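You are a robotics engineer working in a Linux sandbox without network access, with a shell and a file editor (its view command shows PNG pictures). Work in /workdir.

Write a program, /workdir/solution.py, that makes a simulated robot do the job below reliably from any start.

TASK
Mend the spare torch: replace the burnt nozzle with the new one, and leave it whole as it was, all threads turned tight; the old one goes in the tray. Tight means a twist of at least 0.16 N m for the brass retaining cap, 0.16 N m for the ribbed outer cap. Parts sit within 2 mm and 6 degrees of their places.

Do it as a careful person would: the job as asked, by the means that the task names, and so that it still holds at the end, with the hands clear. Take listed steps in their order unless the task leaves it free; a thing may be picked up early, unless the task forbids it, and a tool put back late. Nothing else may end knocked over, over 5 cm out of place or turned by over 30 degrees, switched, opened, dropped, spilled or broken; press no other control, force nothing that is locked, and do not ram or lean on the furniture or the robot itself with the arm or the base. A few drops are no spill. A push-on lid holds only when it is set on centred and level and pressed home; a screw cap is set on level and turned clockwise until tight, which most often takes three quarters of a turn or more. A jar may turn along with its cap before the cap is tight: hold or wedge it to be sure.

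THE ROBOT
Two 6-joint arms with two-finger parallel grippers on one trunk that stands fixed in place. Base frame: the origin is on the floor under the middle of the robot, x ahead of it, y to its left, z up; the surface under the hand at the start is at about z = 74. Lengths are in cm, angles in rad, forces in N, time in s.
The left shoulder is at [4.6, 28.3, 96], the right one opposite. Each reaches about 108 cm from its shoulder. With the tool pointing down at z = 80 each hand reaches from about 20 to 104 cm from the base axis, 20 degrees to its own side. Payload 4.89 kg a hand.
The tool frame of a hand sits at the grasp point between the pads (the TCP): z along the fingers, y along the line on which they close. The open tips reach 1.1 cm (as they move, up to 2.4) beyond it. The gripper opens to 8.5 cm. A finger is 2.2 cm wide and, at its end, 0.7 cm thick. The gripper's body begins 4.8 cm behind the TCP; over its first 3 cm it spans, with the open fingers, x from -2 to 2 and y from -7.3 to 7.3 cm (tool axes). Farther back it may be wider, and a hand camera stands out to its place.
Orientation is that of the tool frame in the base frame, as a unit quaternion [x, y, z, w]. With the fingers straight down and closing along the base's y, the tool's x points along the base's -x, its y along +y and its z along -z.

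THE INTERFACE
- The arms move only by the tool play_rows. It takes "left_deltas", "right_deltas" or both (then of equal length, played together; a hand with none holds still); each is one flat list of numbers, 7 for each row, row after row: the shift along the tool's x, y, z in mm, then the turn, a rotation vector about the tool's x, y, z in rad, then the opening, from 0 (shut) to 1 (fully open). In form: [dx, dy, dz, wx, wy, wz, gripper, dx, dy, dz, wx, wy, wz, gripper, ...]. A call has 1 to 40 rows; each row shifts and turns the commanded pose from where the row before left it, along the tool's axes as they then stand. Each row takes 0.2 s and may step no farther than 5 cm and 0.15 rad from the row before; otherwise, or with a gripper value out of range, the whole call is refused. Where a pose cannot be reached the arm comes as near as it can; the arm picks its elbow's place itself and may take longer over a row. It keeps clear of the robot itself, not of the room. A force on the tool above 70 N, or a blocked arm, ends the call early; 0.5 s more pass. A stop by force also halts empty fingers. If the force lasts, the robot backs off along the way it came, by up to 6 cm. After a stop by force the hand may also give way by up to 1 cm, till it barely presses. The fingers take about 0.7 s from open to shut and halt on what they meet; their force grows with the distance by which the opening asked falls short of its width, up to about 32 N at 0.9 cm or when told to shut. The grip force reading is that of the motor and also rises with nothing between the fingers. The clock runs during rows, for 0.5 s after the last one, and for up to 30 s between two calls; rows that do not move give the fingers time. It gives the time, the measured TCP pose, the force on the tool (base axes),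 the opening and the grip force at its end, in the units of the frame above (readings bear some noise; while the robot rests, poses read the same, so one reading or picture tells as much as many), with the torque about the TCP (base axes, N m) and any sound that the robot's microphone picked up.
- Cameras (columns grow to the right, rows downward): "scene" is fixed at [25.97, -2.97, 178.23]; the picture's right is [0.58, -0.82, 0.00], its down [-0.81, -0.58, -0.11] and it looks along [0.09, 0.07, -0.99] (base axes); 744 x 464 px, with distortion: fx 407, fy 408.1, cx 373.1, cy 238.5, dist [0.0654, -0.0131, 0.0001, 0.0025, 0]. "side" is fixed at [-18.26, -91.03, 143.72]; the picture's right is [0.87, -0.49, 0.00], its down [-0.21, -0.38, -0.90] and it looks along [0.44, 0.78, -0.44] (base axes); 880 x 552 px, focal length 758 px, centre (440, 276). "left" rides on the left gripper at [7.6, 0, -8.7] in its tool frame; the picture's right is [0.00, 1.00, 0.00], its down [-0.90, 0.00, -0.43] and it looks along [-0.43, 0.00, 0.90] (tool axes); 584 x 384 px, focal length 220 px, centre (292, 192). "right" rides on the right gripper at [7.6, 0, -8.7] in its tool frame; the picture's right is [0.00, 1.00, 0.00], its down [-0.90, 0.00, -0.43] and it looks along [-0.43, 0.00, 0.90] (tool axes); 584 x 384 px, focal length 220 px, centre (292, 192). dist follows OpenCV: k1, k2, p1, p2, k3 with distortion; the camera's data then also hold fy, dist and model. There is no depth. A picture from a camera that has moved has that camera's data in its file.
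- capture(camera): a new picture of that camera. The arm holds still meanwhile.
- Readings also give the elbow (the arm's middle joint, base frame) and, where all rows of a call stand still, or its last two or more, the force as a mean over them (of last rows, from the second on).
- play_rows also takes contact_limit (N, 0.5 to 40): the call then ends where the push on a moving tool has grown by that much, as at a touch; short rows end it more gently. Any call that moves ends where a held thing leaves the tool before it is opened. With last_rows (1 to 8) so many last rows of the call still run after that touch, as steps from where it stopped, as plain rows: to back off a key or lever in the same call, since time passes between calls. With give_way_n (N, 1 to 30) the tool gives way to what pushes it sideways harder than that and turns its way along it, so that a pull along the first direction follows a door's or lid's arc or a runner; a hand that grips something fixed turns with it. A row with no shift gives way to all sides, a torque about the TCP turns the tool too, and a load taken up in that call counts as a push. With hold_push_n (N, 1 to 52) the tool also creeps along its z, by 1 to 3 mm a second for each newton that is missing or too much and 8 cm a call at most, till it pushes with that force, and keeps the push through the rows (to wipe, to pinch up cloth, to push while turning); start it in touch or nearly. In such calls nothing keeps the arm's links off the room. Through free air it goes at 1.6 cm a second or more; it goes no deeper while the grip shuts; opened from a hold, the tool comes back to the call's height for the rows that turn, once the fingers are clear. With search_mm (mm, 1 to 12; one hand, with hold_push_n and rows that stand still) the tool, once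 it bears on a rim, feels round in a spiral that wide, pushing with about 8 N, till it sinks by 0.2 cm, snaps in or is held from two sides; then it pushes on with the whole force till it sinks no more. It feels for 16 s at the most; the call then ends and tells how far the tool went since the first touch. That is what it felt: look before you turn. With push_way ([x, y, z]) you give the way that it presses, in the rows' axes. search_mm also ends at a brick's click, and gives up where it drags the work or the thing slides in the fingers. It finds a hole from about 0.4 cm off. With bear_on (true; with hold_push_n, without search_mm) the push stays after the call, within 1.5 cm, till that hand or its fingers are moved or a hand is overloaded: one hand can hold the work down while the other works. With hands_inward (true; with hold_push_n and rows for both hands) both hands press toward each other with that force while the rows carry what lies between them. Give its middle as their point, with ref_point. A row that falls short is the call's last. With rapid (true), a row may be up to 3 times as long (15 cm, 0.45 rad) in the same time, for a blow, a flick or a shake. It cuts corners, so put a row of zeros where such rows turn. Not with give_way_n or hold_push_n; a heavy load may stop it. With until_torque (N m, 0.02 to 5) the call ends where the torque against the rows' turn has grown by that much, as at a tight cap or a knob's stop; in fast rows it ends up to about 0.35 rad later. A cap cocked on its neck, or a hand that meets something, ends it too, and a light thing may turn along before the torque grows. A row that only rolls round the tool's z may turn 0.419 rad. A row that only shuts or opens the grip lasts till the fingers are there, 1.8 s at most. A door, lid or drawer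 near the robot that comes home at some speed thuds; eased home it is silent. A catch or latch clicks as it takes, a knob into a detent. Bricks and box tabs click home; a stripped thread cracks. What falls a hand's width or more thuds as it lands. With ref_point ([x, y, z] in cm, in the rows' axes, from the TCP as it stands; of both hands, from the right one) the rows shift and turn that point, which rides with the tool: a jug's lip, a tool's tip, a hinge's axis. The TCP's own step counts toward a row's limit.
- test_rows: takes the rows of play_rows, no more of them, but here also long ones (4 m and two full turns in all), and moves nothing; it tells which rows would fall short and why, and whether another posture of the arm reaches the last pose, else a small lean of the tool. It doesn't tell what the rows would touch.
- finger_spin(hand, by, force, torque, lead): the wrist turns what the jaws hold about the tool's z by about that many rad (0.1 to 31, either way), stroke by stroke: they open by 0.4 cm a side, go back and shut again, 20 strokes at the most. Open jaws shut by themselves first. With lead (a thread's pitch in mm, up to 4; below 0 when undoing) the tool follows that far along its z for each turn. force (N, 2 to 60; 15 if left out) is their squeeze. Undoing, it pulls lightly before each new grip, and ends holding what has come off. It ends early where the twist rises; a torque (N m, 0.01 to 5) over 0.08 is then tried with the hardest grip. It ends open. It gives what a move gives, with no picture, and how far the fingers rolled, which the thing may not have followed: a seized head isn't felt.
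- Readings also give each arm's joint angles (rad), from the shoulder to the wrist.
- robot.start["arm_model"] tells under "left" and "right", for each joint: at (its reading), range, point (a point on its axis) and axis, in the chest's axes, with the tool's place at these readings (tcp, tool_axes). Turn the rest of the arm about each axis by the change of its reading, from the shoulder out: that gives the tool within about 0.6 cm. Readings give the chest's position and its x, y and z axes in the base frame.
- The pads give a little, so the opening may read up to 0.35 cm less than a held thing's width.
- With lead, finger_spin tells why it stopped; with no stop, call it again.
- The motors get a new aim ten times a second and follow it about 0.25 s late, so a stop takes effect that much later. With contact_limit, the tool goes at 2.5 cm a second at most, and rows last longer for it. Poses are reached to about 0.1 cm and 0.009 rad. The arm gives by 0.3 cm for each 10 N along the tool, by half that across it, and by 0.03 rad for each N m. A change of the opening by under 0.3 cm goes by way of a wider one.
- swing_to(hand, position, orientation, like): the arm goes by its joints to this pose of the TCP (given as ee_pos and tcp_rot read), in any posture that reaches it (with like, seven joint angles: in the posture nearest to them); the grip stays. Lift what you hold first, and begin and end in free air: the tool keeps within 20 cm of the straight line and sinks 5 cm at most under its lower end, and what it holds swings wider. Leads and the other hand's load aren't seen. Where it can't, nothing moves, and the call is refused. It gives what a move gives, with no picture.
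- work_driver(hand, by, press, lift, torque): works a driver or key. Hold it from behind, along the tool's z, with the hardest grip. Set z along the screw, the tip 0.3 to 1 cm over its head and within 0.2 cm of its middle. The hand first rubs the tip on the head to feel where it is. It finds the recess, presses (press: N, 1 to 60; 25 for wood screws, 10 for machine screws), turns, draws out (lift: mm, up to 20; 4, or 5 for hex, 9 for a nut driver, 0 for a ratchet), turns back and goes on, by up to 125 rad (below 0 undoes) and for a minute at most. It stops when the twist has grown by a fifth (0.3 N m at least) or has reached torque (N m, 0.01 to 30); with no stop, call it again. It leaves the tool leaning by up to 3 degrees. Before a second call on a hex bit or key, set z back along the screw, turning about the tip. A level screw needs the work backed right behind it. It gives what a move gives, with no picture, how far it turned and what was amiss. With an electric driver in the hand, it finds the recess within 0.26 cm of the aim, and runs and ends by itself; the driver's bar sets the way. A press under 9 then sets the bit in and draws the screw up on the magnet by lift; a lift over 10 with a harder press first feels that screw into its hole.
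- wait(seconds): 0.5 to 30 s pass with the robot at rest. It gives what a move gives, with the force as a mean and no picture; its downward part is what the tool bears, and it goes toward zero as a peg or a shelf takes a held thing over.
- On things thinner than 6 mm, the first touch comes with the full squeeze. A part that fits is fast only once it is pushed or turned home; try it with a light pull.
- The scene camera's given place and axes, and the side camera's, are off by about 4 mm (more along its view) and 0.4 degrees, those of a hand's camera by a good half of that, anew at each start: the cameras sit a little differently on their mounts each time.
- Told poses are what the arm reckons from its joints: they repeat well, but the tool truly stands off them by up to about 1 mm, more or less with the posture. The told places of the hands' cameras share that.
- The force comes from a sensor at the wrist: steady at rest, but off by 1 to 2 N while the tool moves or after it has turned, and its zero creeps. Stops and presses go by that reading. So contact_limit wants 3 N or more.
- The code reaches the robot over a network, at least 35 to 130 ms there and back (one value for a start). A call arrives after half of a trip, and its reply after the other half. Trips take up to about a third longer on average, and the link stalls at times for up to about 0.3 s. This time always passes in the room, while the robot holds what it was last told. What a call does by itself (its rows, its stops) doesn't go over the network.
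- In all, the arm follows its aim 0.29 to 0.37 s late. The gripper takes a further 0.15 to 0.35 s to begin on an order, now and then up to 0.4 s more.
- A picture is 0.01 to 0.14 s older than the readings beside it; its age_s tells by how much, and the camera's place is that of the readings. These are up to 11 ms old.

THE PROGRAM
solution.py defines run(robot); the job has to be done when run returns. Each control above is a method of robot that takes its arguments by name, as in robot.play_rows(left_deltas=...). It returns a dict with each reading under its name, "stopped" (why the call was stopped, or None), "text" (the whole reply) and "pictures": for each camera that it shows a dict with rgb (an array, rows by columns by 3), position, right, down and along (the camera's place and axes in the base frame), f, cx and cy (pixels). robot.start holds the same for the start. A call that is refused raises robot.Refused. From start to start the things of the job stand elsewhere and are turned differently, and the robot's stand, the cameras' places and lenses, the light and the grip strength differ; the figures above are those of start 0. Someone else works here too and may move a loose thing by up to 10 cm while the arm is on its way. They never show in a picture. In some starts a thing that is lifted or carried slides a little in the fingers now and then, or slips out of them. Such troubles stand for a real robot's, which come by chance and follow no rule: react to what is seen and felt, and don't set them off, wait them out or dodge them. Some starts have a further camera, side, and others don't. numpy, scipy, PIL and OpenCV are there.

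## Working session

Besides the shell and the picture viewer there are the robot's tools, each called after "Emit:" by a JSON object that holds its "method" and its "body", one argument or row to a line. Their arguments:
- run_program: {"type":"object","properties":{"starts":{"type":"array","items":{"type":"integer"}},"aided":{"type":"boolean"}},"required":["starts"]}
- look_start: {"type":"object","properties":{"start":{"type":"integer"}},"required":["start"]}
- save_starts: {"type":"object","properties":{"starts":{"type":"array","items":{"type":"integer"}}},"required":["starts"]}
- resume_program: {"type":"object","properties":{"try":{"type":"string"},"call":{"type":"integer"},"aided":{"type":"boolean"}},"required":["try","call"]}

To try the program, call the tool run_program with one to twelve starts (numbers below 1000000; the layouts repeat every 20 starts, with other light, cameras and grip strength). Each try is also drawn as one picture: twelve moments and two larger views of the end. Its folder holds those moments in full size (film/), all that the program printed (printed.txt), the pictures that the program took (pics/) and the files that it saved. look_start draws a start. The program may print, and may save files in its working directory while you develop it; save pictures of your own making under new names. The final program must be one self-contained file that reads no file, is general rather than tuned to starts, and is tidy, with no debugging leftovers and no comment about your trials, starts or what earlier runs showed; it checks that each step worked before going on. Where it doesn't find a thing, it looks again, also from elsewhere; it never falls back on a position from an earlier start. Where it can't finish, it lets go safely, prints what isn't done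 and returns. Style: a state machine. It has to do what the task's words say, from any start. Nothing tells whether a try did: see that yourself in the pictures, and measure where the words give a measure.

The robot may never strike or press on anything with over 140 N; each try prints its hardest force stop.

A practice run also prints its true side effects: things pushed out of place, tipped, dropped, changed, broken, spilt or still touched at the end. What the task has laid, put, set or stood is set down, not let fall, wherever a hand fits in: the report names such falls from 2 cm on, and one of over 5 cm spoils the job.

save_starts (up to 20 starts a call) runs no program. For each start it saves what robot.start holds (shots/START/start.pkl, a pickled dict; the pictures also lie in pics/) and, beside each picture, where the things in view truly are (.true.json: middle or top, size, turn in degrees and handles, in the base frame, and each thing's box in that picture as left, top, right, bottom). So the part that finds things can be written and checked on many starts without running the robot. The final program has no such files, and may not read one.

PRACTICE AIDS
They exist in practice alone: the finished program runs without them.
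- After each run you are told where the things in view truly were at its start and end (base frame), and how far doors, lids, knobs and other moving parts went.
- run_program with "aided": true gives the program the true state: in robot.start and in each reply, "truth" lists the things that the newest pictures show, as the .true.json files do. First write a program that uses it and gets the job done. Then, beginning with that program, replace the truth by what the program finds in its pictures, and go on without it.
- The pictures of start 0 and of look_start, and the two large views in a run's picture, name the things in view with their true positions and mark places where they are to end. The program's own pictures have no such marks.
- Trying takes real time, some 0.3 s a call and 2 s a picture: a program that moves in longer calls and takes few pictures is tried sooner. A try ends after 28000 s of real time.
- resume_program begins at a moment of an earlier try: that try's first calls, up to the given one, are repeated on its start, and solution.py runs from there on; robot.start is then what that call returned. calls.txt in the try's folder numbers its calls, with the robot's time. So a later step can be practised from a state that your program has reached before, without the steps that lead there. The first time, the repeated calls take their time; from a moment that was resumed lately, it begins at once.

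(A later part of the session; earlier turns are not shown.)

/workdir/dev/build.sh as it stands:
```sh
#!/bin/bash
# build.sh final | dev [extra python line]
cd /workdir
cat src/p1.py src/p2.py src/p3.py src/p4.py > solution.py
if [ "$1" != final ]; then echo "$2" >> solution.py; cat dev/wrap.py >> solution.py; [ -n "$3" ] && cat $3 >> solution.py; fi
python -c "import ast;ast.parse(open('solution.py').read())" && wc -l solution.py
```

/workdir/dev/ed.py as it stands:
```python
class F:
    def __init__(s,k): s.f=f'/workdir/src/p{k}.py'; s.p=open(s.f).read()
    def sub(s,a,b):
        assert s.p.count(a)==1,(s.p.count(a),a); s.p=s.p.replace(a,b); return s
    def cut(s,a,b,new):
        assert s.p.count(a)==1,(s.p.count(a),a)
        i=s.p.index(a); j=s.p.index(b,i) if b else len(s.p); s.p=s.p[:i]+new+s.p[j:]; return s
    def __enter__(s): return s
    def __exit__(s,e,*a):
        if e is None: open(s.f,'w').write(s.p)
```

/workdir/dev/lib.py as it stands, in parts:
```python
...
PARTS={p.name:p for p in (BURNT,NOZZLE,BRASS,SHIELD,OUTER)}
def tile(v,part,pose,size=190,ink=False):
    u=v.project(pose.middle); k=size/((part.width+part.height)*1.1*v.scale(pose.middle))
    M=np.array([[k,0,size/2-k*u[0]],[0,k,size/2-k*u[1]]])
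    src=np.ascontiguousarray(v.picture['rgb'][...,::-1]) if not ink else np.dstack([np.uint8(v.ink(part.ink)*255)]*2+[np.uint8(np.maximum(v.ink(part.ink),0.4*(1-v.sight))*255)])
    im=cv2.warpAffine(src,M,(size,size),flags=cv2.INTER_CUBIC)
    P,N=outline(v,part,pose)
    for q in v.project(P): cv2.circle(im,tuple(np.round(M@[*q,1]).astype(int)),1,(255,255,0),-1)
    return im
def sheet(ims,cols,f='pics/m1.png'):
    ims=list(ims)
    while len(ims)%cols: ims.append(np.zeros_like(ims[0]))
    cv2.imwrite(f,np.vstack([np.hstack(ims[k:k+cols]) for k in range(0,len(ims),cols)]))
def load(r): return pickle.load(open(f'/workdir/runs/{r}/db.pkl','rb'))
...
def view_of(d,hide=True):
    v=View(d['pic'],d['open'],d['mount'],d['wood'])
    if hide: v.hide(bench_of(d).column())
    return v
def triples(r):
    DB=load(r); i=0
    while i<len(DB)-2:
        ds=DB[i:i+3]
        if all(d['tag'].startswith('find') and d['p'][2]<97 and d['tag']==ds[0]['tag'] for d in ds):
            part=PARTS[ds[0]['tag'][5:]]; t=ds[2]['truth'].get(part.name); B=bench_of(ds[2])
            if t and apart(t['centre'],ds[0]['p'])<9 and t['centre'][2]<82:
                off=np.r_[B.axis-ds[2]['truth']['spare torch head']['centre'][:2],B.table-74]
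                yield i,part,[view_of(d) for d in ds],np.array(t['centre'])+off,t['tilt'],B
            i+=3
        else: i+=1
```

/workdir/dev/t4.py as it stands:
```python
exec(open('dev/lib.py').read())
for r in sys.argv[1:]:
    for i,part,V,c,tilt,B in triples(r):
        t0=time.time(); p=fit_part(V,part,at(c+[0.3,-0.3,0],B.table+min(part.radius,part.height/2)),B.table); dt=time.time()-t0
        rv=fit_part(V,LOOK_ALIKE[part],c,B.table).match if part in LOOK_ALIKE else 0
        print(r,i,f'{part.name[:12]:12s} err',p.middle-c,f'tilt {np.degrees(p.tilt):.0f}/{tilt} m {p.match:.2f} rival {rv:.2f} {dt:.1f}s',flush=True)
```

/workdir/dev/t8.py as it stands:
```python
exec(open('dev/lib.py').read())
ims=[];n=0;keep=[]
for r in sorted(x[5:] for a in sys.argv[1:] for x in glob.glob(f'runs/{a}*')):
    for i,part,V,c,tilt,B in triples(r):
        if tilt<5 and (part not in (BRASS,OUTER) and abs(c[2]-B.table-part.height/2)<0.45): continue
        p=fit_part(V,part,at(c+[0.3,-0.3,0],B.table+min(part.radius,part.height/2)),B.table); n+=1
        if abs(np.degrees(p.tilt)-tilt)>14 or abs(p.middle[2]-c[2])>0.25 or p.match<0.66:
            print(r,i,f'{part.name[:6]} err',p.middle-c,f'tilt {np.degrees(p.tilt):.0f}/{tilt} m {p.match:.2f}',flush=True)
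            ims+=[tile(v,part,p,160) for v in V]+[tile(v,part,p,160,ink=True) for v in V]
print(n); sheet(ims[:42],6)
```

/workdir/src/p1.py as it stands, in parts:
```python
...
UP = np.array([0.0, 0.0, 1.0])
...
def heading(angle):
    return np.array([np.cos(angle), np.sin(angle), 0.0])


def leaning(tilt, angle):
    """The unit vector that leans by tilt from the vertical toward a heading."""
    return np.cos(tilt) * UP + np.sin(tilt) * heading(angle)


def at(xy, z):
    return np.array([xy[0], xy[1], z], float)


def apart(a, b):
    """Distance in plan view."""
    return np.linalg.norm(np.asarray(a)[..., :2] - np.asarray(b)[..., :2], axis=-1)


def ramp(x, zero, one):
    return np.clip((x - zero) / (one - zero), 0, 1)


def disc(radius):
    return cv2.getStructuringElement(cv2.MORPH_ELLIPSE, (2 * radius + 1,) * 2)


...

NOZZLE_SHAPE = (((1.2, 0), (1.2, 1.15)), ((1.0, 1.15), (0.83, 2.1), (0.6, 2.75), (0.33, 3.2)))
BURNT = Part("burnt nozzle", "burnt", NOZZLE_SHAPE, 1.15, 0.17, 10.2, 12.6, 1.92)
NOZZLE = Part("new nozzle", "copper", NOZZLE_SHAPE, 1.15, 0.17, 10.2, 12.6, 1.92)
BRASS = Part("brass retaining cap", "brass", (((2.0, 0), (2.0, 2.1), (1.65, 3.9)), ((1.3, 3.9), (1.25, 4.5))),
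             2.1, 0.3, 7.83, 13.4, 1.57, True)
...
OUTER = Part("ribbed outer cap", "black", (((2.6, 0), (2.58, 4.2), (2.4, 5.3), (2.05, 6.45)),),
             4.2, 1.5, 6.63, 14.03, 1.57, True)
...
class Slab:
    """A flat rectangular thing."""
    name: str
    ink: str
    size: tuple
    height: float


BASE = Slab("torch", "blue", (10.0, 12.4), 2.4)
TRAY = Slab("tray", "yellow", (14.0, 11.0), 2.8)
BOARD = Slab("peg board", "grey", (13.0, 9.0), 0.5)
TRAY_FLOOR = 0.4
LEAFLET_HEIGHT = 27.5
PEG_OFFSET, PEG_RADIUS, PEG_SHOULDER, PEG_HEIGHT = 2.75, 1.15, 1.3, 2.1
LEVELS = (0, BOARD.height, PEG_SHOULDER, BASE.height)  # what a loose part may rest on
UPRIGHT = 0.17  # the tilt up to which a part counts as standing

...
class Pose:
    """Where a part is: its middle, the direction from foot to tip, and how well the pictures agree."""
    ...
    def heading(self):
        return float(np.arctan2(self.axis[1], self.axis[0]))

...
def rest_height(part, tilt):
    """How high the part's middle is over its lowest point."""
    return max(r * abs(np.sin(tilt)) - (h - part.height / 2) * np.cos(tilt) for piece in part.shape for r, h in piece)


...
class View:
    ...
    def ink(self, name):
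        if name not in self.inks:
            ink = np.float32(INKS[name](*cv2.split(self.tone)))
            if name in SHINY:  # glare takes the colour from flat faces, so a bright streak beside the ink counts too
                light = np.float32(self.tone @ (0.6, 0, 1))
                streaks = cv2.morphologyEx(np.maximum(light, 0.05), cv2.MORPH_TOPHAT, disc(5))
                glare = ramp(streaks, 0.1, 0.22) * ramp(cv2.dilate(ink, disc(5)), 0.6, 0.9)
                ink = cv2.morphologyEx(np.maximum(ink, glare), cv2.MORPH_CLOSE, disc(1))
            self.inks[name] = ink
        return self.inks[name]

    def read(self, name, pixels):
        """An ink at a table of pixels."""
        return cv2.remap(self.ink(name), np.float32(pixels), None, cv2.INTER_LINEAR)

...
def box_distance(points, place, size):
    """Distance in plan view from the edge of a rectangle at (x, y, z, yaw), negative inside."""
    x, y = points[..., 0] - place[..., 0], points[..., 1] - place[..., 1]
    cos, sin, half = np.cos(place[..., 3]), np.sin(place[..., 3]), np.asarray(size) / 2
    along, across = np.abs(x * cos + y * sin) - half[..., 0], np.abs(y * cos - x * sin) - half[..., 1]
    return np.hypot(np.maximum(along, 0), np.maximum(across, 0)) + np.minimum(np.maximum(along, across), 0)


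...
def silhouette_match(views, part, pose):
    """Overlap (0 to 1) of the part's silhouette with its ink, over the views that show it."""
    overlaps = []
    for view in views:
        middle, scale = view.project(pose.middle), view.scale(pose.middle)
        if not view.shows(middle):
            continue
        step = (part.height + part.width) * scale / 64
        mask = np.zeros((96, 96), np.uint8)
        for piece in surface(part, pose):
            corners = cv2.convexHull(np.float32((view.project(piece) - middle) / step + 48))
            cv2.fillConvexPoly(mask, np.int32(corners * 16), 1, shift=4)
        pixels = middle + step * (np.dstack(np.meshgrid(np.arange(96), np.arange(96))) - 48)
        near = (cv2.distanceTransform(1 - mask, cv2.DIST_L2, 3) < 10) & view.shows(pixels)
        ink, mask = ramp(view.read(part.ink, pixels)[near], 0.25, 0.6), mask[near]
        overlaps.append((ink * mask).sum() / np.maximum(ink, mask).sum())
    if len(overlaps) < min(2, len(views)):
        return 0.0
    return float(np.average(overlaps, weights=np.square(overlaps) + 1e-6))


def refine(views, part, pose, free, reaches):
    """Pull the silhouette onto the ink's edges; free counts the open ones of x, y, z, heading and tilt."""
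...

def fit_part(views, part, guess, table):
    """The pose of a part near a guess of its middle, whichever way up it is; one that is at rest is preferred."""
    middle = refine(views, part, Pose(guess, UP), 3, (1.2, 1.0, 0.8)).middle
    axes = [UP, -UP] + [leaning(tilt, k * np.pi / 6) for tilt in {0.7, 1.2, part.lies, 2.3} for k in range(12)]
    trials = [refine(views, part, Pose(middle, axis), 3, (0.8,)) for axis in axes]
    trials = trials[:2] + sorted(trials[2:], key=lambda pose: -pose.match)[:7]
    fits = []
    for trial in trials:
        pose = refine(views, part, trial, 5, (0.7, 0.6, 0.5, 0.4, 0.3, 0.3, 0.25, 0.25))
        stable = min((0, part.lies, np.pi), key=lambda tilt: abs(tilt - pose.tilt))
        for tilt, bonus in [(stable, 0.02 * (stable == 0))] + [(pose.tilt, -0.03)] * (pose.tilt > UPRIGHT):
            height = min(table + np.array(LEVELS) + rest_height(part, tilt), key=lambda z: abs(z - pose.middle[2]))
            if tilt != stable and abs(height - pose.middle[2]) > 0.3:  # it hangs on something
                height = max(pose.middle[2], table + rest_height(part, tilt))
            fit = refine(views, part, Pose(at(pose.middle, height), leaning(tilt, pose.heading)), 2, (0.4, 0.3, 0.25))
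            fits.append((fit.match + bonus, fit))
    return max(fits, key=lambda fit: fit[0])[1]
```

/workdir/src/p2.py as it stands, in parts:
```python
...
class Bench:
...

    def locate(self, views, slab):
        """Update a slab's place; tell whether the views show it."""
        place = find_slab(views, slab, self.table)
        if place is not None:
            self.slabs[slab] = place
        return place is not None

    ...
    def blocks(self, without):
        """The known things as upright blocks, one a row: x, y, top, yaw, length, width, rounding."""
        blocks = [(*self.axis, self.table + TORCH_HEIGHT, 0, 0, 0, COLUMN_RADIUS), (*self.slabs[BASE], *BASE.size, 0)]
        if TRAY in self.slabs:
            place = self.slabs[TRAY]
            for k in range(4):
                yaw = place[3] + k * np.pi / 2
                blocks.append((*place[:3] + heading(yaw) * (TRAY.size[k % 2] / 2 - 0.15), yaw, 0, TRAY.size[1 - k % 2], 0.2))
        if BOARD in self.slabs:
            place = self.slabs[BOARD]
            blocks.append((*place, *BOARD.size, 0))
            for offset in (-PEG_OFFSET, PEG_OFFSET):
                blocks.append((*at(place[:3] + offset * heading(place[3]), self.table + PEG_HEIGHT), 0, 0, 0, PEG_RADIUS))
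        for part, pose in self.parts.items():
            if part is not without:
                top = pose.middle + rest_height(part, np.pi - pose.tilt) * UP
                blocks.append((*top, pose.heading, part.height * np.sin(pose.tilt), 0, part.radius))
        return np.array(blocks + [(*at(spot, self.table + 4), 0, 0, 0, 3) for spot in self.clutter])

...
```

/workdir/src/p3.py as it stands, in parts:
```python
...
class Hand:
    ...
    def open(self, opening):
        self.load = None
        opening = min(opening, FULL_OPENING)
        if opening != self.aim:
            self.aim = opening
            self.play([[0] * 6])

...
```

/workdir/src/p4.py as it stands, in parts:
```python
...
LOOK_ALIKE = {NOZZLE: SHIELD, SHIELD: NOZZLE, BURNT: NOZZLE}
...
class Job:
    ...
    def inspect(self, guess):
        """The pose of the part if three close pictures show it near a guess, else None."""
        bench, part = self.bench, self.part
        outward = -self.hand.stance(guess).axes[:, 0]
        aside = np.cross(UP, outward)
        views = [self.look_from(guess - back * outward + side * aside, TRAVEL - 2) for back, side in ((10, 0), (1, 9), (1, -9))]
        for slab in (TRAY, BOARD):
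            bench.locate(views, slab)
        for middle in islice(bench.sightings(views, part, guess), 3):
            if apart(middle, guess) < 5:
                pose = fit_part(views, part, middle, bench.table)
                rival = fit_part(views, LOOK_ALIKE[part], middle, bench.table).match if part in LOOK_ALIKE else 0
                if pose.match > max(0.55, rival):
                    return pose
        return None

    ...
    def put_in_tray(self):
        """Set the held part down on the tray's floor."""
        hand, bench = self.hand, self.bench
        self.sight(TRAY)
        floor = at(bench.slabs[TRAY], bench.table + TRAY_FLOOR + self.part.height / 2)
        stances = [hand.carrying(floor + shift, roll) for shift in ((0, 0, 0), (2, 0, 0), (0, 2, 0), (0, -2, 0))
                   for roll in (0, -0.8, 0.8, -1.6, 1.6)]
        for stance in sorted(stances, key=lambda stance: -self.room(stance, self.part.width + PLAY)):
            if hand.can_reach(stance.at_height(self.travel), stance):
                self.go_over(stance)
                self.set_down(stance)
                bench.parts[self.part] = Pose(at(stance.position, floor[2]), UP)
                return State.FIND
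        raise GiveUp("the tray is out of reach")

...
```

View /workdir/runs/018_start24/film.png

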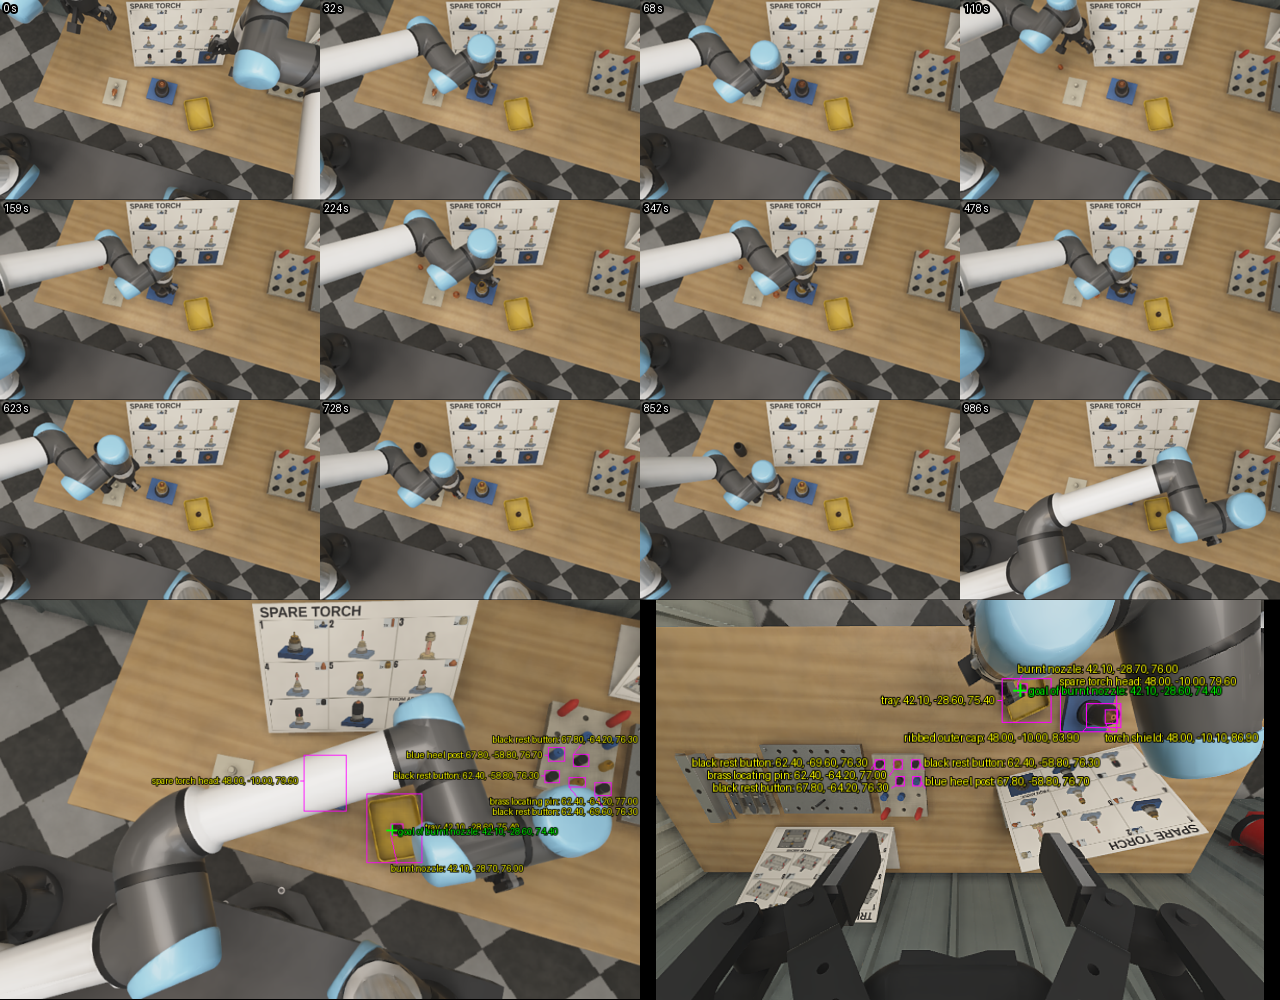

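```bash
cd /workdir && cat > dev/strip.py <<'E'
import sys,glob,cv2,json,numpy as np,re
r=sys.argv[1]; t0,t1=float(sys.argv[2]),float(sys.argv[3]); cols=int(sys.argv[4]) if len(sys.argv)>4 else 6
caps=[(int(l.split()[0]),float(l.split()[1])) for l in open(f'runs/{r}/calls.txt') if 'capture' in l]
fs=sorted(f for f in glob.glob(f'runs/{r}/pics/*_left.png') if '/000_' not in f)
print(len(caps),len(fs))
ims=[]
for (n,t),f in zip(caps,fs):
    if t0<=t<=t1:
        j=json.load(open(f[:-3]+'json')); im=cv2.imread(f)[40:330,130:454]; im=cv2.resize(im,(216,193),interpolation=cv2.INTER_AREA)
        cv2.putText(im,f"{n} {t:.0f}s z{j['position'][2]:.0f}",(2,12),0,0.42,(0,0,255),1); ims.append(im)
ims=ims[:36]
while len(ims)%cols: ims.append(0*ims[0])
cv2.imwrite('pics/m1.png',np.vstack([np.hstack(ims[k:k+cols]) for k in range(0,len(ims),cols)]))
E
python dev/strip.py 018_start24 590 770
```

```text
120 120
```

View /workdir/pics/m1.png

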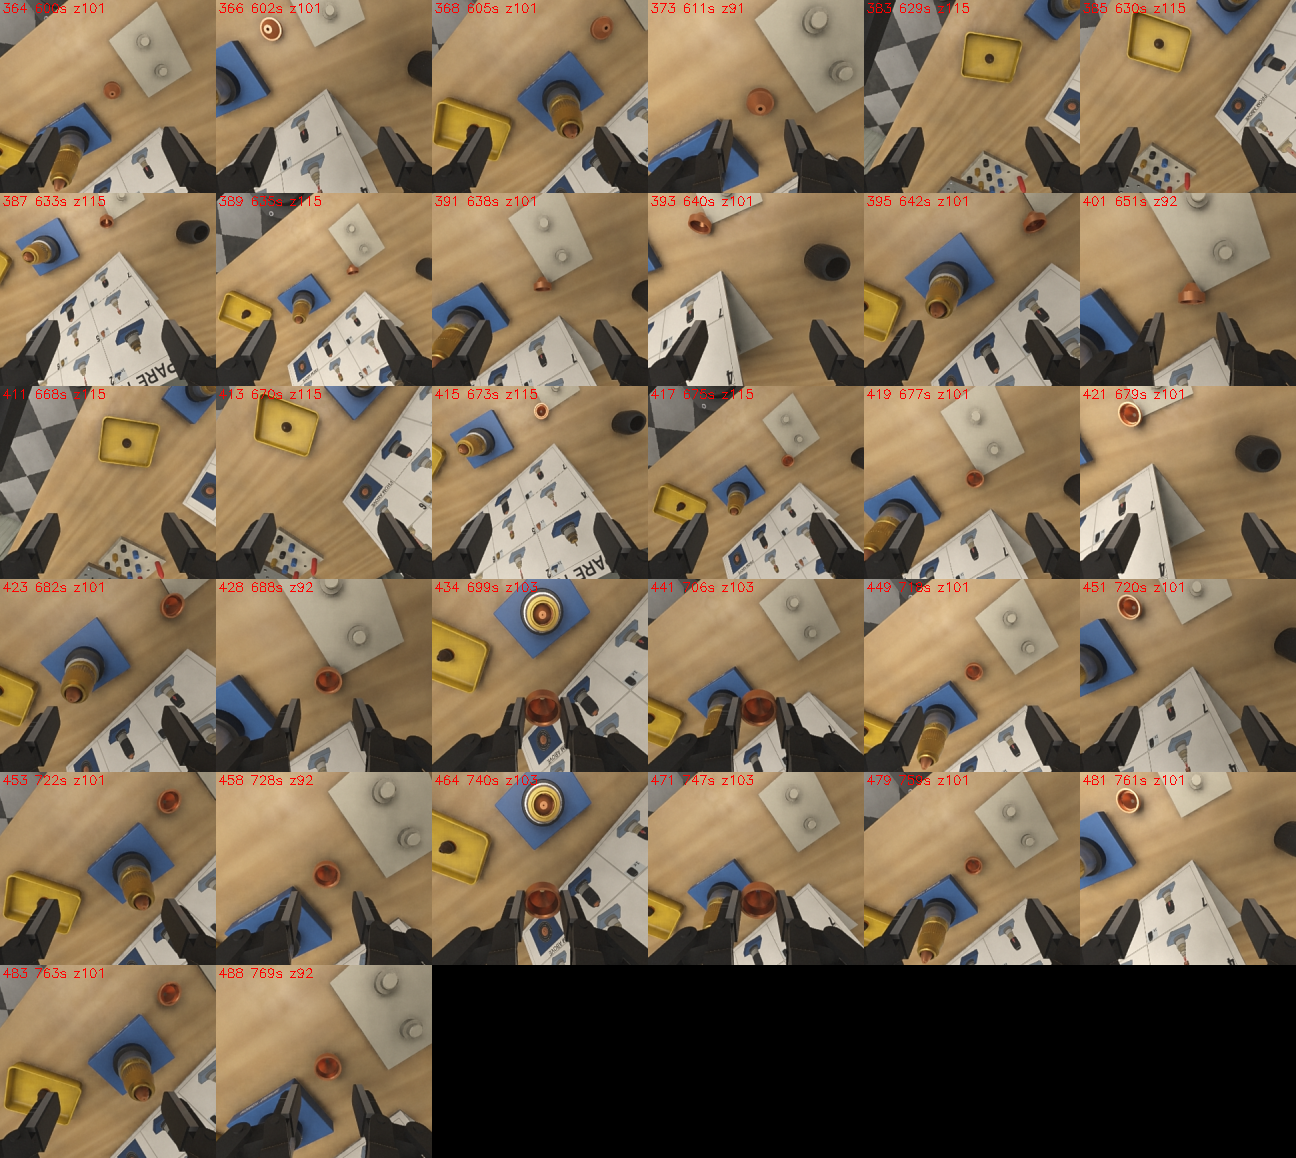

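```bash
cd /workdir && python dev/strip.py 018_start24 769 900; sed -n '486,560p' runs/018_start24/calls.txt | awk '{printf "%s:%s%s ", $1,$2,($4=="capture"?"C":($4=="test_rows"?"T":""))}'
```

```text
120 120
486:767.4 487:769.2 488:769.3C 489:771.5 490:773.6 491:775.9 492:778.5 493:780.1 494:781.6 495:783.2 496:786.0 497:786.1C 498:788.0 499:788.0C 500:790.7 501:790.8C 502:792.6 503:792.7C 504:795.0 505:795.1C 506:796.9 507:797.0C 508:799.2 509:799.3C 510:802.1T 511:802.2T 512:803.6 513:806.8 514:808.6 515:808.7C 516:810.8 517:813.0 518:814.4 519:817.3 520:818.8 521:820.4 522:822.0 523:825.0 524:825.1C 525:826.9 526:827.0C 527:829.6 528:829.7C 529:831.6 530:831.7C 531:834.0 532:834.1C 533:835.9 534:836.0C 535:838.2 536:838.3C 537:839.5T 538:841.1 539:842.9 540:844.9 541:845.0C 542:847.2 543:849.3 544:851.8 545:854.2 546:856.2 547:856.3C 548:857.8 549:859.0 550:860.5 551:862.1 552:864.3 553:865.9 554:867.5 555:867.6C 556:868.8 557:870.3 558:871.9 559:873.7 560:874.9 
```

View /workdir/pics/m1.png

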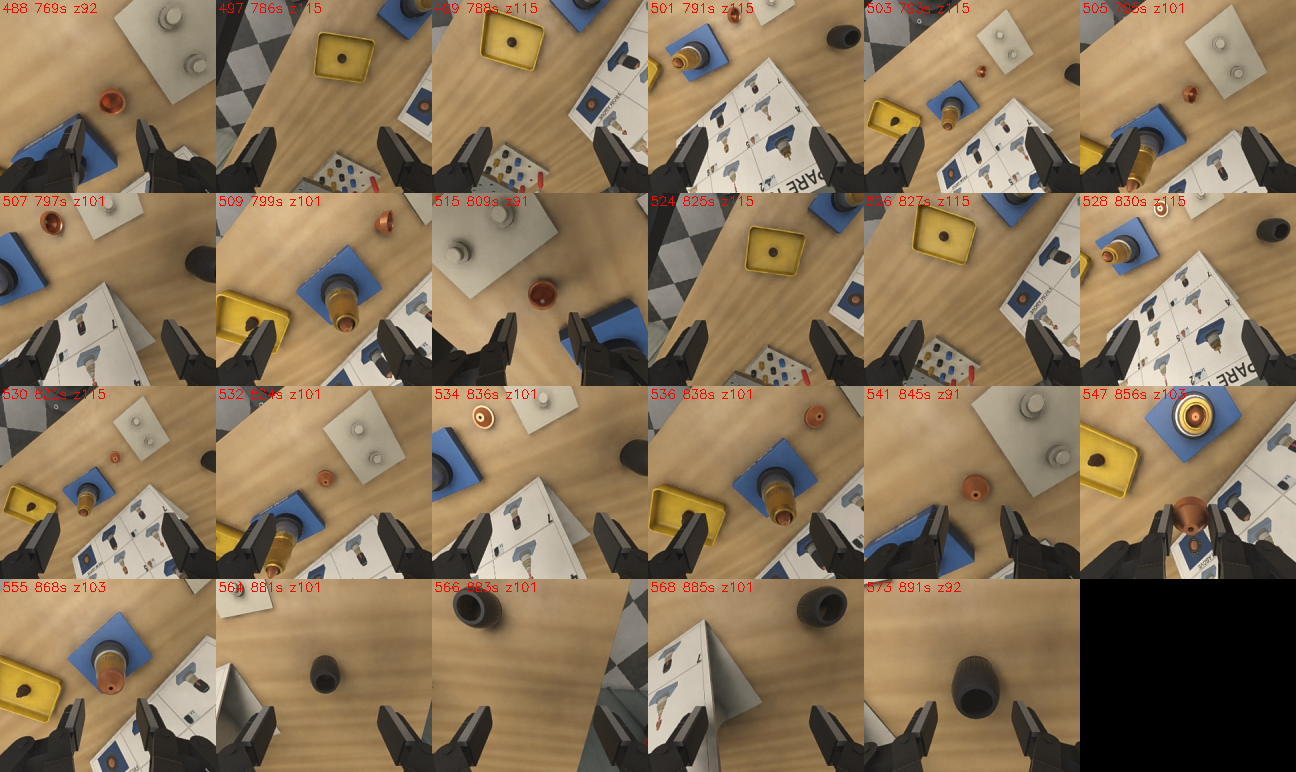

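```bash
cd /workdir && cp -r src /tmp/src_018 && python - <<'E'
exec(open('dev/ed.py').read())
with F(1) as f:
    f.sub('''    size: tuple
    height: float

''','''    size: tuple
    height: float
    floor: float  # height of the face that a part may rest on

''')
    f.sub('(10.0, 12.4), 2.4)','(10.0, 12.4), 2.4, 2.4)')
    f.sub('(14.0, 11.0), 2.8)','(14.0, 11.0), 2.8, 0.4)')
    f.sub('(13.0, 9.0), 0.5)\nTRAY_FLOOR = 0.4\n','(13.0, 9.0), 0.5, 0.5)\n')
    f.sub('LEVELS = (0, BOARD.height, PEG_SHOULDER, BASE.height)  # what a loose part may rest on\n','')
    f.sub('def fit_part(views, part, guess, table):','def fit_part(views, part, guess, levels):')
    f.sub('''            height = min(table + np.array(LEVELS) + rest_height(part, tilt), key=lambda z: abs(z - pose.middle[2]))
            if tilt != stable and abs(height - pose.middle[2]) > 0.3:  # it hangs on something
                height = max(pose.middle[2], table + rest_height(part, tilt))
''','''            heights = levels(pose.middle) + rest_height(part, tilt)
            height = heights[np.abs(heights - pose.middle[2]).argmin()]
            if tilt != stable and pose.middle[2] > height + 0.3:  # it hangs on something
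                height = pose.middle[2]
''')
with F(2) as f:
    f.sub('''    def locate(self, views, slab):''','''    def pegs(self):
        if BOARD not in self.slabs:
            return []
        place = self.slabs[BOARD]
        return [at(place, self.table + PEG_HEIGHT) + side * PEG_OFFSET * heading(place[3]) for side in (-1, 1)]

    def levels(self, point):
        """The heights that a part with its middle over a point may rest on."""
        outside = {slab: box_distance(point, place, slab.size) for slab, place in self.slabs.items()}
        levels = [slab.floor for slab in outside if outside[slab] < 0.5] + [0] * int(min(outside.values()) > -1)
        return self.table + np.array(levels + [PEG_SHOULDER for peg in self.pegs() if apart(peg, point) < 1])

    def locate(self, views, slab):''')
    f.sub('''            place = self.slabs[BOARD]
            blocks.append((*place, *BOARD.size, 0))
            for offset in (-PEG_OFFSET, PEG_OFFSET):
                blocks.append((*at(place[:3] + offset * heading(place[3]), self.table + PEG_HEIGHT), 0, 0, 0, PEG_RADIUS))
''','''            blocks += [(*self.slabs[BOARD], *BOARD.size, 0)] + [(*peg, 0, 0, 0, PEG_RADIUS) for peg in self.pegs()]
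''')
with F(4) as f:
    f.sub('fit_part(views, part, middle, bench.table)','fit_part(views, part, middle, bench.levels)')
    f.sub('fit_part(views, LOOK_ALIKE[part], middle, bench.table)','fit_part(views, LOOK_ALIKE[part], middle, bench.levels)')
    f.sub('TRAY_FLOOR','TRAY.floor')
E
sed -i 's/,B\.table); /,B.levels); /; s/,c,B\.table)/,c,B.levels)/' dev/t4.py dev/t8.py
python - <<'E'
s=open('/workdir/dev/lib.py').read()
s=s.replace("                yield i,part,[view_of(d) for d in ds],","                V=[view_of(d) for d in ds]; [B.locate(V,s) for s in (TRAY,BOARD)]\n                yield i,part,V,")
open('/workdir/dev/lib.py','w').write(s)
E
nproc; time python dev/t8.py 017
```

```text
2
017_start18 41 burnt  err [ 0.1  0.4 -2.5] tilt 180/0 m 0.79
017_start2 100 ribbed err [ 0.01 -0.41  0.1 ] tilt 90/90 m 0.58
017_start5 105 brass  err [0.04 0.02 0.25] tilt 0/103 m 0.83
60
real	0m52.314s
user	0m51.970s
sys	0m0.407s
```

View /workdir/pics/m1.png

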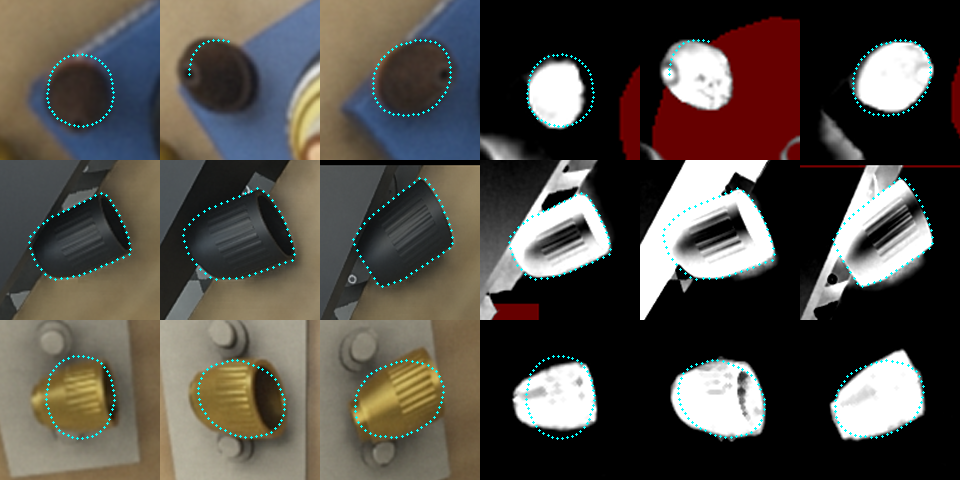

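```bash
cd /workdir && cat > /tmp/d.py <<'E'
exec(open('dev/lib.py').read())
for r,k in (('017_start5',105),('017_start18',41)):
  for i,part,V,c,tilt,B in triples(r):
    if i!=k: continue
    guess=at(c+[0.3,-0.3,0],B.table+min(part.radius,part.height/2))
    middle = refine(V, part, Pose(guess, UP), 3, (1.2, 1.0, 0.8)).middle
    print(middle-c, B.levels(c)-B.table, c[2]-B.table, rest_height(part,np.radians(tilt)))
    axes = [UP, -UP] + [leaning(t, k * np.pi / 6) for t in {0.7, 1.2, part.lies, 2.3} for k in range(12)]
    trials = [refine(V, part, Pose(middle, axis), 3, (0.8,)) for axis in axes]
    trials = trials[:2] + sorted(trials[2:], key=lambda pose: -pose.match)[:9]
    for t in trials:
        p=refine(V, part, t, 5, (0.7, 0.6, 0.5, 0.4, 0.3, 0.3, 0.25, 0.25))
        print(f'{np.degrees(t.tilt):.0f} {np.degrees(t.heading):.0f} {t.match:.2f} -> {np.degrees(p.tilt):.0f} {np.degrees(p.heading):.0f} {p.match:.2f}',p.middle-c)
E
python /tmp/d.py
```

```text
[ 0.05 -0.03  0.31] [0.5] 2.5 1.9788798465630155
0 0 0.83 -> 4 -139 0.83 [ 0.02 -0.01  0.38]
180 0 0.79 -> 173 -14 0.82 [ 0.19  0.13 -1.51]
90 -90 0.84 -> 100 -84 0.84 [ 0.06 -0.32 -0.2 ]
69 -90 0.83 -> 67 -89 0.82 [-0.   -0.22  0.16]
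40 -90 0.82 -> 61 -90 0.82 [ 0.   -0.25  0.12]
132 -90 0.81 -> 117 -83 0.83 [ 0.03 -0.26  0.21]
40 120 0.80 -> 65 113 0.80 [ 0.03  0.08 -0.08]
40 90 0.80 -> 60 84 0.82 [ 0.05  0.12 -0.3 ]
69 90 0.79 -> 61 84 0.82 [ 0.04  0.12 -0.31]
90 90 0.79 -> 82 77 0.80 [ 0.03 -0.05 -0.38]
40 -120 0.79 -> 60 -93 0.83 [-0.   -0.27  0.05]
[ 0.    0.33 -0.11] [2.4 0. ] 4.099999999999994 1.6
0 0 0.75 -> 1 156 0.76 [-0.01  0.35 -0.09]
180 0 0.72 -> 178 63 0.77 [ 0.02  0.35 -2.02]
40 -150 0.73 -> 6 168 0.78 [-0.06  0.36 -0.09]
40 -120 0.71 -> 35 -126 0.72 [-0.3  -0.11 -0.2 ]
40 180 0.69 -> 2 160 0.77 [-0.03  0.35 -0.08]
40 -90 0.66 -> 35 -117 0.74 [-0.24 -0.18 -0.2 ]
132 0 0.65 -> 176 19 0.78 [ 0.08  0.35 -2.04]
132 30 0.65 -> 173 29 0.78 [ 0.12  0.39 -2.04]
40 150 0.64 -> 2 154 0.76 [-0.02  0.35 -0.08]
40 120 0.64 -> 2 158 0.76 [-0.02  0.35 -0.08]
132 60 0.63 -> 152 53 0.78 [ 0.28  0.7  -1.75]
```

```bash
cd /workdir && cat > /tmp/d.py <<'E'
exec(open('dev/lib.py').read())
ims=[]
for r in sorted(x[5:] for x in glob.glob('runs/017*')):
  for i,part,V,c,tilt,B in triples(r):
    if part is not BRASS or tilt<30: continue
    ps=[refine(V, part, refine(V, part, Pose(c, leaning(np.radians(tilt),k*np.pi/6)), 3,(0.8,)), 5, (0.7, 0.6, 0.5, 0.4, 0.3, 0.3, 0.25, 0.25)) for k in range(12)]
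    p=max(ps,key=lambda p:p.match)
    print(r,i,tilt,f'{np.degrees(p.tilt):.0f} {np.degrees(p.heading):.0f} {p.match:.2f}',p.middle-c)
    ims+=[tile(v,part,p,220) for v in V]+[tile(v,part,p,220,ink=True) for v in V]
sheet(ims[:24],6)
E
python /tmp/d.py
```

```text
017_start15 70 103 102 -76 0.91 [ 0.06 -0.42 -0.07]
017_start2 41 102 95 -179 0.91 [-0.01  0.26 -0.13]
017_start5 105 103 100 -85 0.84 [ 0.06 -0.32 -0.2 ]
017_start5 109 90 88 -86 0.86 [ 0.02 -0.28 -0.16]
017_start5 113 90 89 -116 0.91 [ 0.01 -0.29 -0.09]
017_start7 35 90 91 -115 0.90 [-0.03 -0.33 -0.05]
```

View /workdir/pics/m1.png

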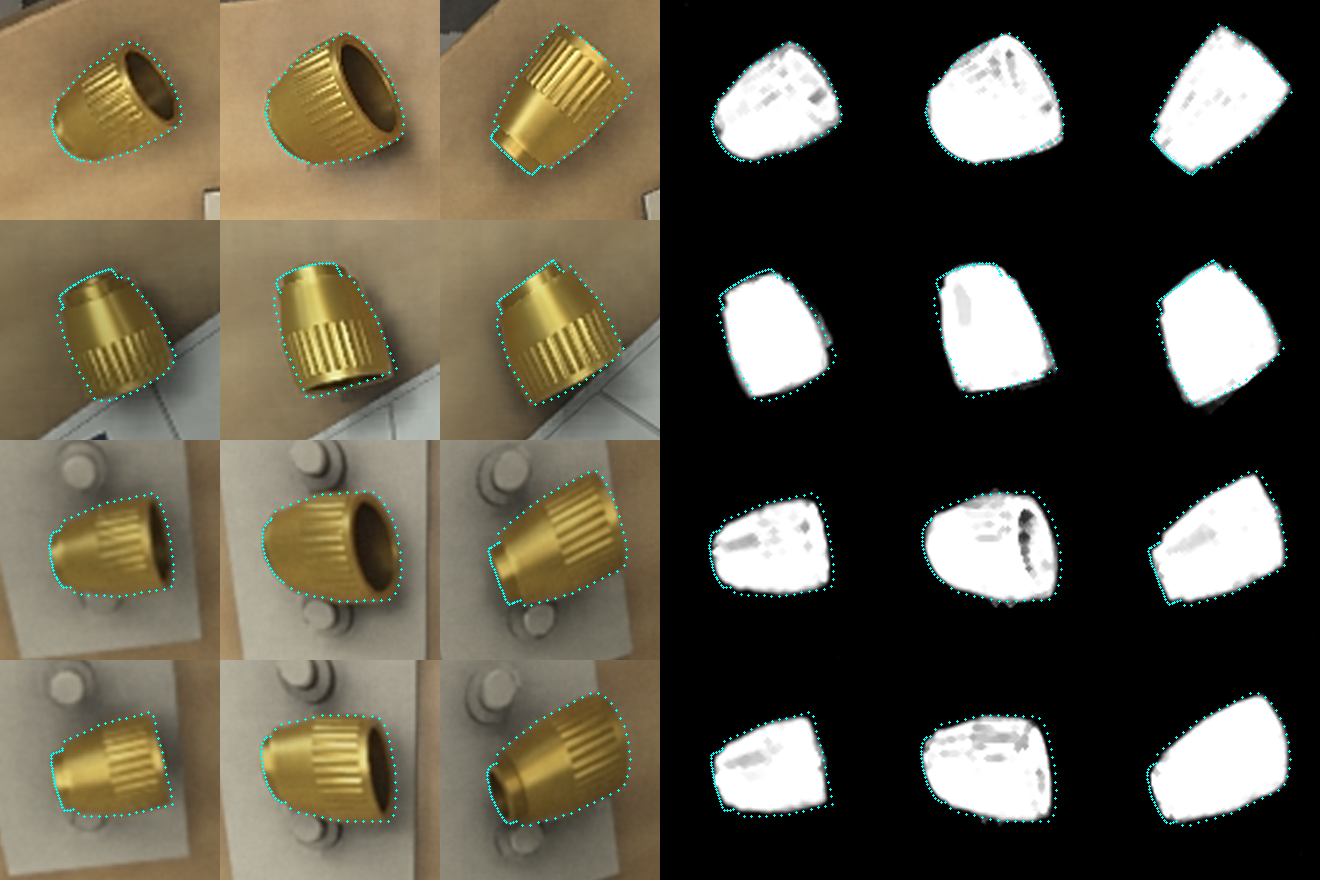

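```bash
cd /workdir && cat > /tmp/d.py <<'E'
exec(open('dev/lib.py').read())
from dataclasses import replace
data={p:[] for p in PARTS.values()}
for r in sorted(x[5:] for x in glob.glob('runs/01[567]*')):
  for i,part,V,c,tilt,B in triples(r):
    if tilt<30 or len(data[part])>=8: continue
    ps=[refine(V, part, refine(V, part, Pose(c, leaning(np.radians(tilt),k*np.pi/4)), 3,(0.8,)), 4, (0.7, 0.6, 0.5, 0.4, 0.3, 0.3, 0.25, 0.25)) for k in range(8)]
    p=max(ps,key=lambda p:p.match); p=refine(V,part,Pose(at(p.middle,c[2]),leaning(np.radians(tilt),p.heading)),2,(0.3,0.25))
    if p.match>0.7: data[part].append((V,p))
for part,D in data.items():
    if not D or part is OUTER: continue
    x0=np.array([v for piece in part.shape for ring in piece for v in ring],float)
    def mk(x):
        x=x.copy(); x[1]=0; x[-1]=x0[-1]; it=iter(x); return replace(part,shape=tuple(tuple((next(it),next(it)) for _ in piece) for piece in part.shape))
    def cost(x): return -np.mean([silhouette_match(V,mk(x),p) for V,p in D])+0.01*((x-x0)**2).sum()
    x=x0.copy(); c0=cost(x)
    for rep in range(2):
        best=cost(x)
        for st in (0.1,0.05,0.05):
            for k in range(len(x)):
                for s in (st,-st):
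                    y=x.copy(); y[k]+=s; c=cost(y)
                    if c<best: best,x=c,y; break
        D=[(V,refine(V,mk(x),p,2,(0.25,))) for V,p in D]
    print(part.name,len(D),round(c0,3),round(best,3),[[(round(float(a),2),round(float(b),2)) for a,b in q] for q in mk(x).shape],flush=True)
E
time python /tmp/d.py
```

```text
burnt nozzle 4 -0.788 -0.833 [[(1.1, 0.0), (1.1, 1.1)], [(0.95, 1.15), (0.73, 2.1), (0.55, 2.65), (0.23, 3.2)]]
new nozzle 8 -0.906 -0.919 [[(1.15, 0.0), (1.15, 1.15)], [(1.0, 1.25), (0.73, 2.1), (0.6, 2.7), (0.23, 3.2)]]
brass retaining cap 7 -0.882 -0.937 [[(1.8, 0.0), (1.9, 2.1), (1.45, 3.85)], [(1.35, 4.0), (1.0, 4.5)]]
torch shield 1 -0.885 -0.903 [[(1.6, 0.0), (1.55, 1.0)], [(1.4, 1.1), (0.42, 2.3)]]
real	1m16.382s
user	1m14.391s
sys	0m1.120s
```

```bash
cd /workdir && grep -A14 "== pick_up \[brass" runs/016_start0/printed.txt runs/016_start5/printed.txt | grep inhand | awk '{for(i=1;i<=NF;i++) if($i=="op") printf "%s ", $(i+1)}'; python - <<'E'
exec(open('dev/ed.py').read())
with F(1) as f:
    f.sub('(((2.0, 0), (2.0, 2.1), (1.65, 3.9)), ((1.3, 3.9), (1.25, 4.5)))','(((1.93, 0), (1.93, 2.1), (1.5, 3.9)), ((1.15, 3.9), (1.1, 4.5)))')
    f.sub('((1.0, 1.15), (0.83, 2.1), (0.6, 2.75), (0.33, 3.2))','((1.0, 1.15), (0.8, 2.1), (0.6, 2.7), (0.3, 3.2))')
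    f.sub('''        ink, mask = ramp(view.read(part.ink, pixels)[near], 0.25, 0.6), mask[near]
        overlaps.append((ink * mask).sum() / np.maximum(ink, mask).sum())
''','''        ink = ramp(view.read(part.ink, pixels)[near], 0.25, 0.6)
        masks = (mask[near], cv2.erode(mask, disc(1))[near])  # blur may eat into the ink's edge
        overlaps.append(max((ink * mask).sum() / np.maximum(ink, mask).sum() for mask in masks))
''')
    f.sub('''                ink = cv2.morphologyEx(np.maximum(ink, glare), cv2.MORPH_CLOSE, disc(1))
''','''                ink = cv2.morphologyEx(np.maximum(ink, glare), cv2.MORPH_CLOSE, disc(1))
            elif name == "black":  # its sheen looks grey
                ink = np.maximum(ink, np.minimum(cv2.morphologyEx(ink, cv2.MORPH_CLOSE, disc(15)), 1 - self.ink("wood")))
''')
    f.sub('''    middle = refine(views, part, Pose(guess, UP), 3, (1.2, 1.0, 0.8)).middle
''','''    guess = at(guess, levels(guess).max() + part.height / 2)
    middle = refine(views, part, Pose(guess, UP), 3, (1.2, 1.0, 0.8)).middle
''')
E
python - <<'E'
import pickle
d=pickle.load(open('/workdir/runs/016_start0/db.pkl','rb'))
for n,t in d[-1]['truth'].items():
    if 'cap' in n or 'nozzle' in n or 'shield' in n: print(n,t.get('size'))
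E
time python dev/t8.py 017 016
```

```text
3.96 3.96 3.96 3.88 3.88 3.88 new nozzle [2.4, 2.4, 3.2]
torch shield [3.3, 3.3, 2.3]
ribbed outer cap [5.2, 5.2, 6.4]
nozzle peg board [9.0, 13.0, 2.1]
burnt nozzle [2.4, 2.4, 3.2]
brass retaining cap [4.0, 4.0, 4.5]
107Traceback (most recent call last):
  File "/workdir/dev/t8.py", line 10, in <module>
    print(n); sheet(ims[:42],6)
              ~~~~~^^^^^^^^^^^^
  File "<string>", line 16, in sheet
    return _nx.concatenate(arrs, 0, dtype=dtype, casting=casting)
           ~~~~~~~~~~~~~~~^^^^^^^^^^^^^^^^^^^^^^^^^^^^^^^^^^^^^^^
ValueError: need at least one array to concatenate

real	1m37.766s
user	1m37.530s
sys	0m0.324s
```

View /workdir/pics/m1.png

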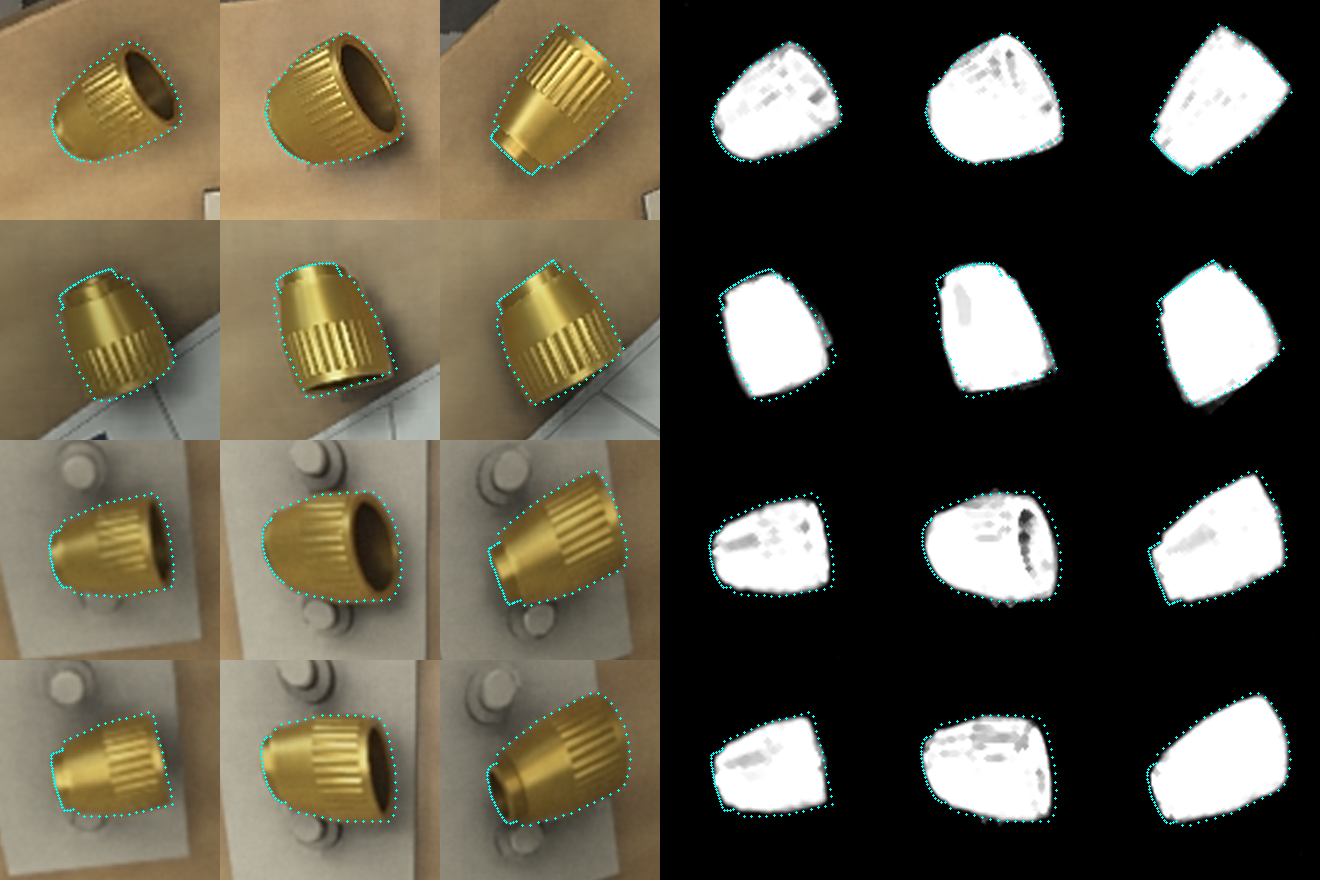

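```bash
cd /workdir && sed -i 's/(((1.93, 0), (1.93, 2.1), (1.5, 3.9))/(((2.0, 0), (1.95, 2.1), (1.5, 3.9))/' src/p1.py && sed -i 's/print(n); sheet/print(n); ims and sheet/; s/^        if tilt<5 and .*$//' dev/t8.py && time python dev/t8.py 017 016 015 && dev/build.sh dev
```

```text
250
1490 solution.py
real	2m34.950s
user	2m34.467s
sys	0m0.508s
```

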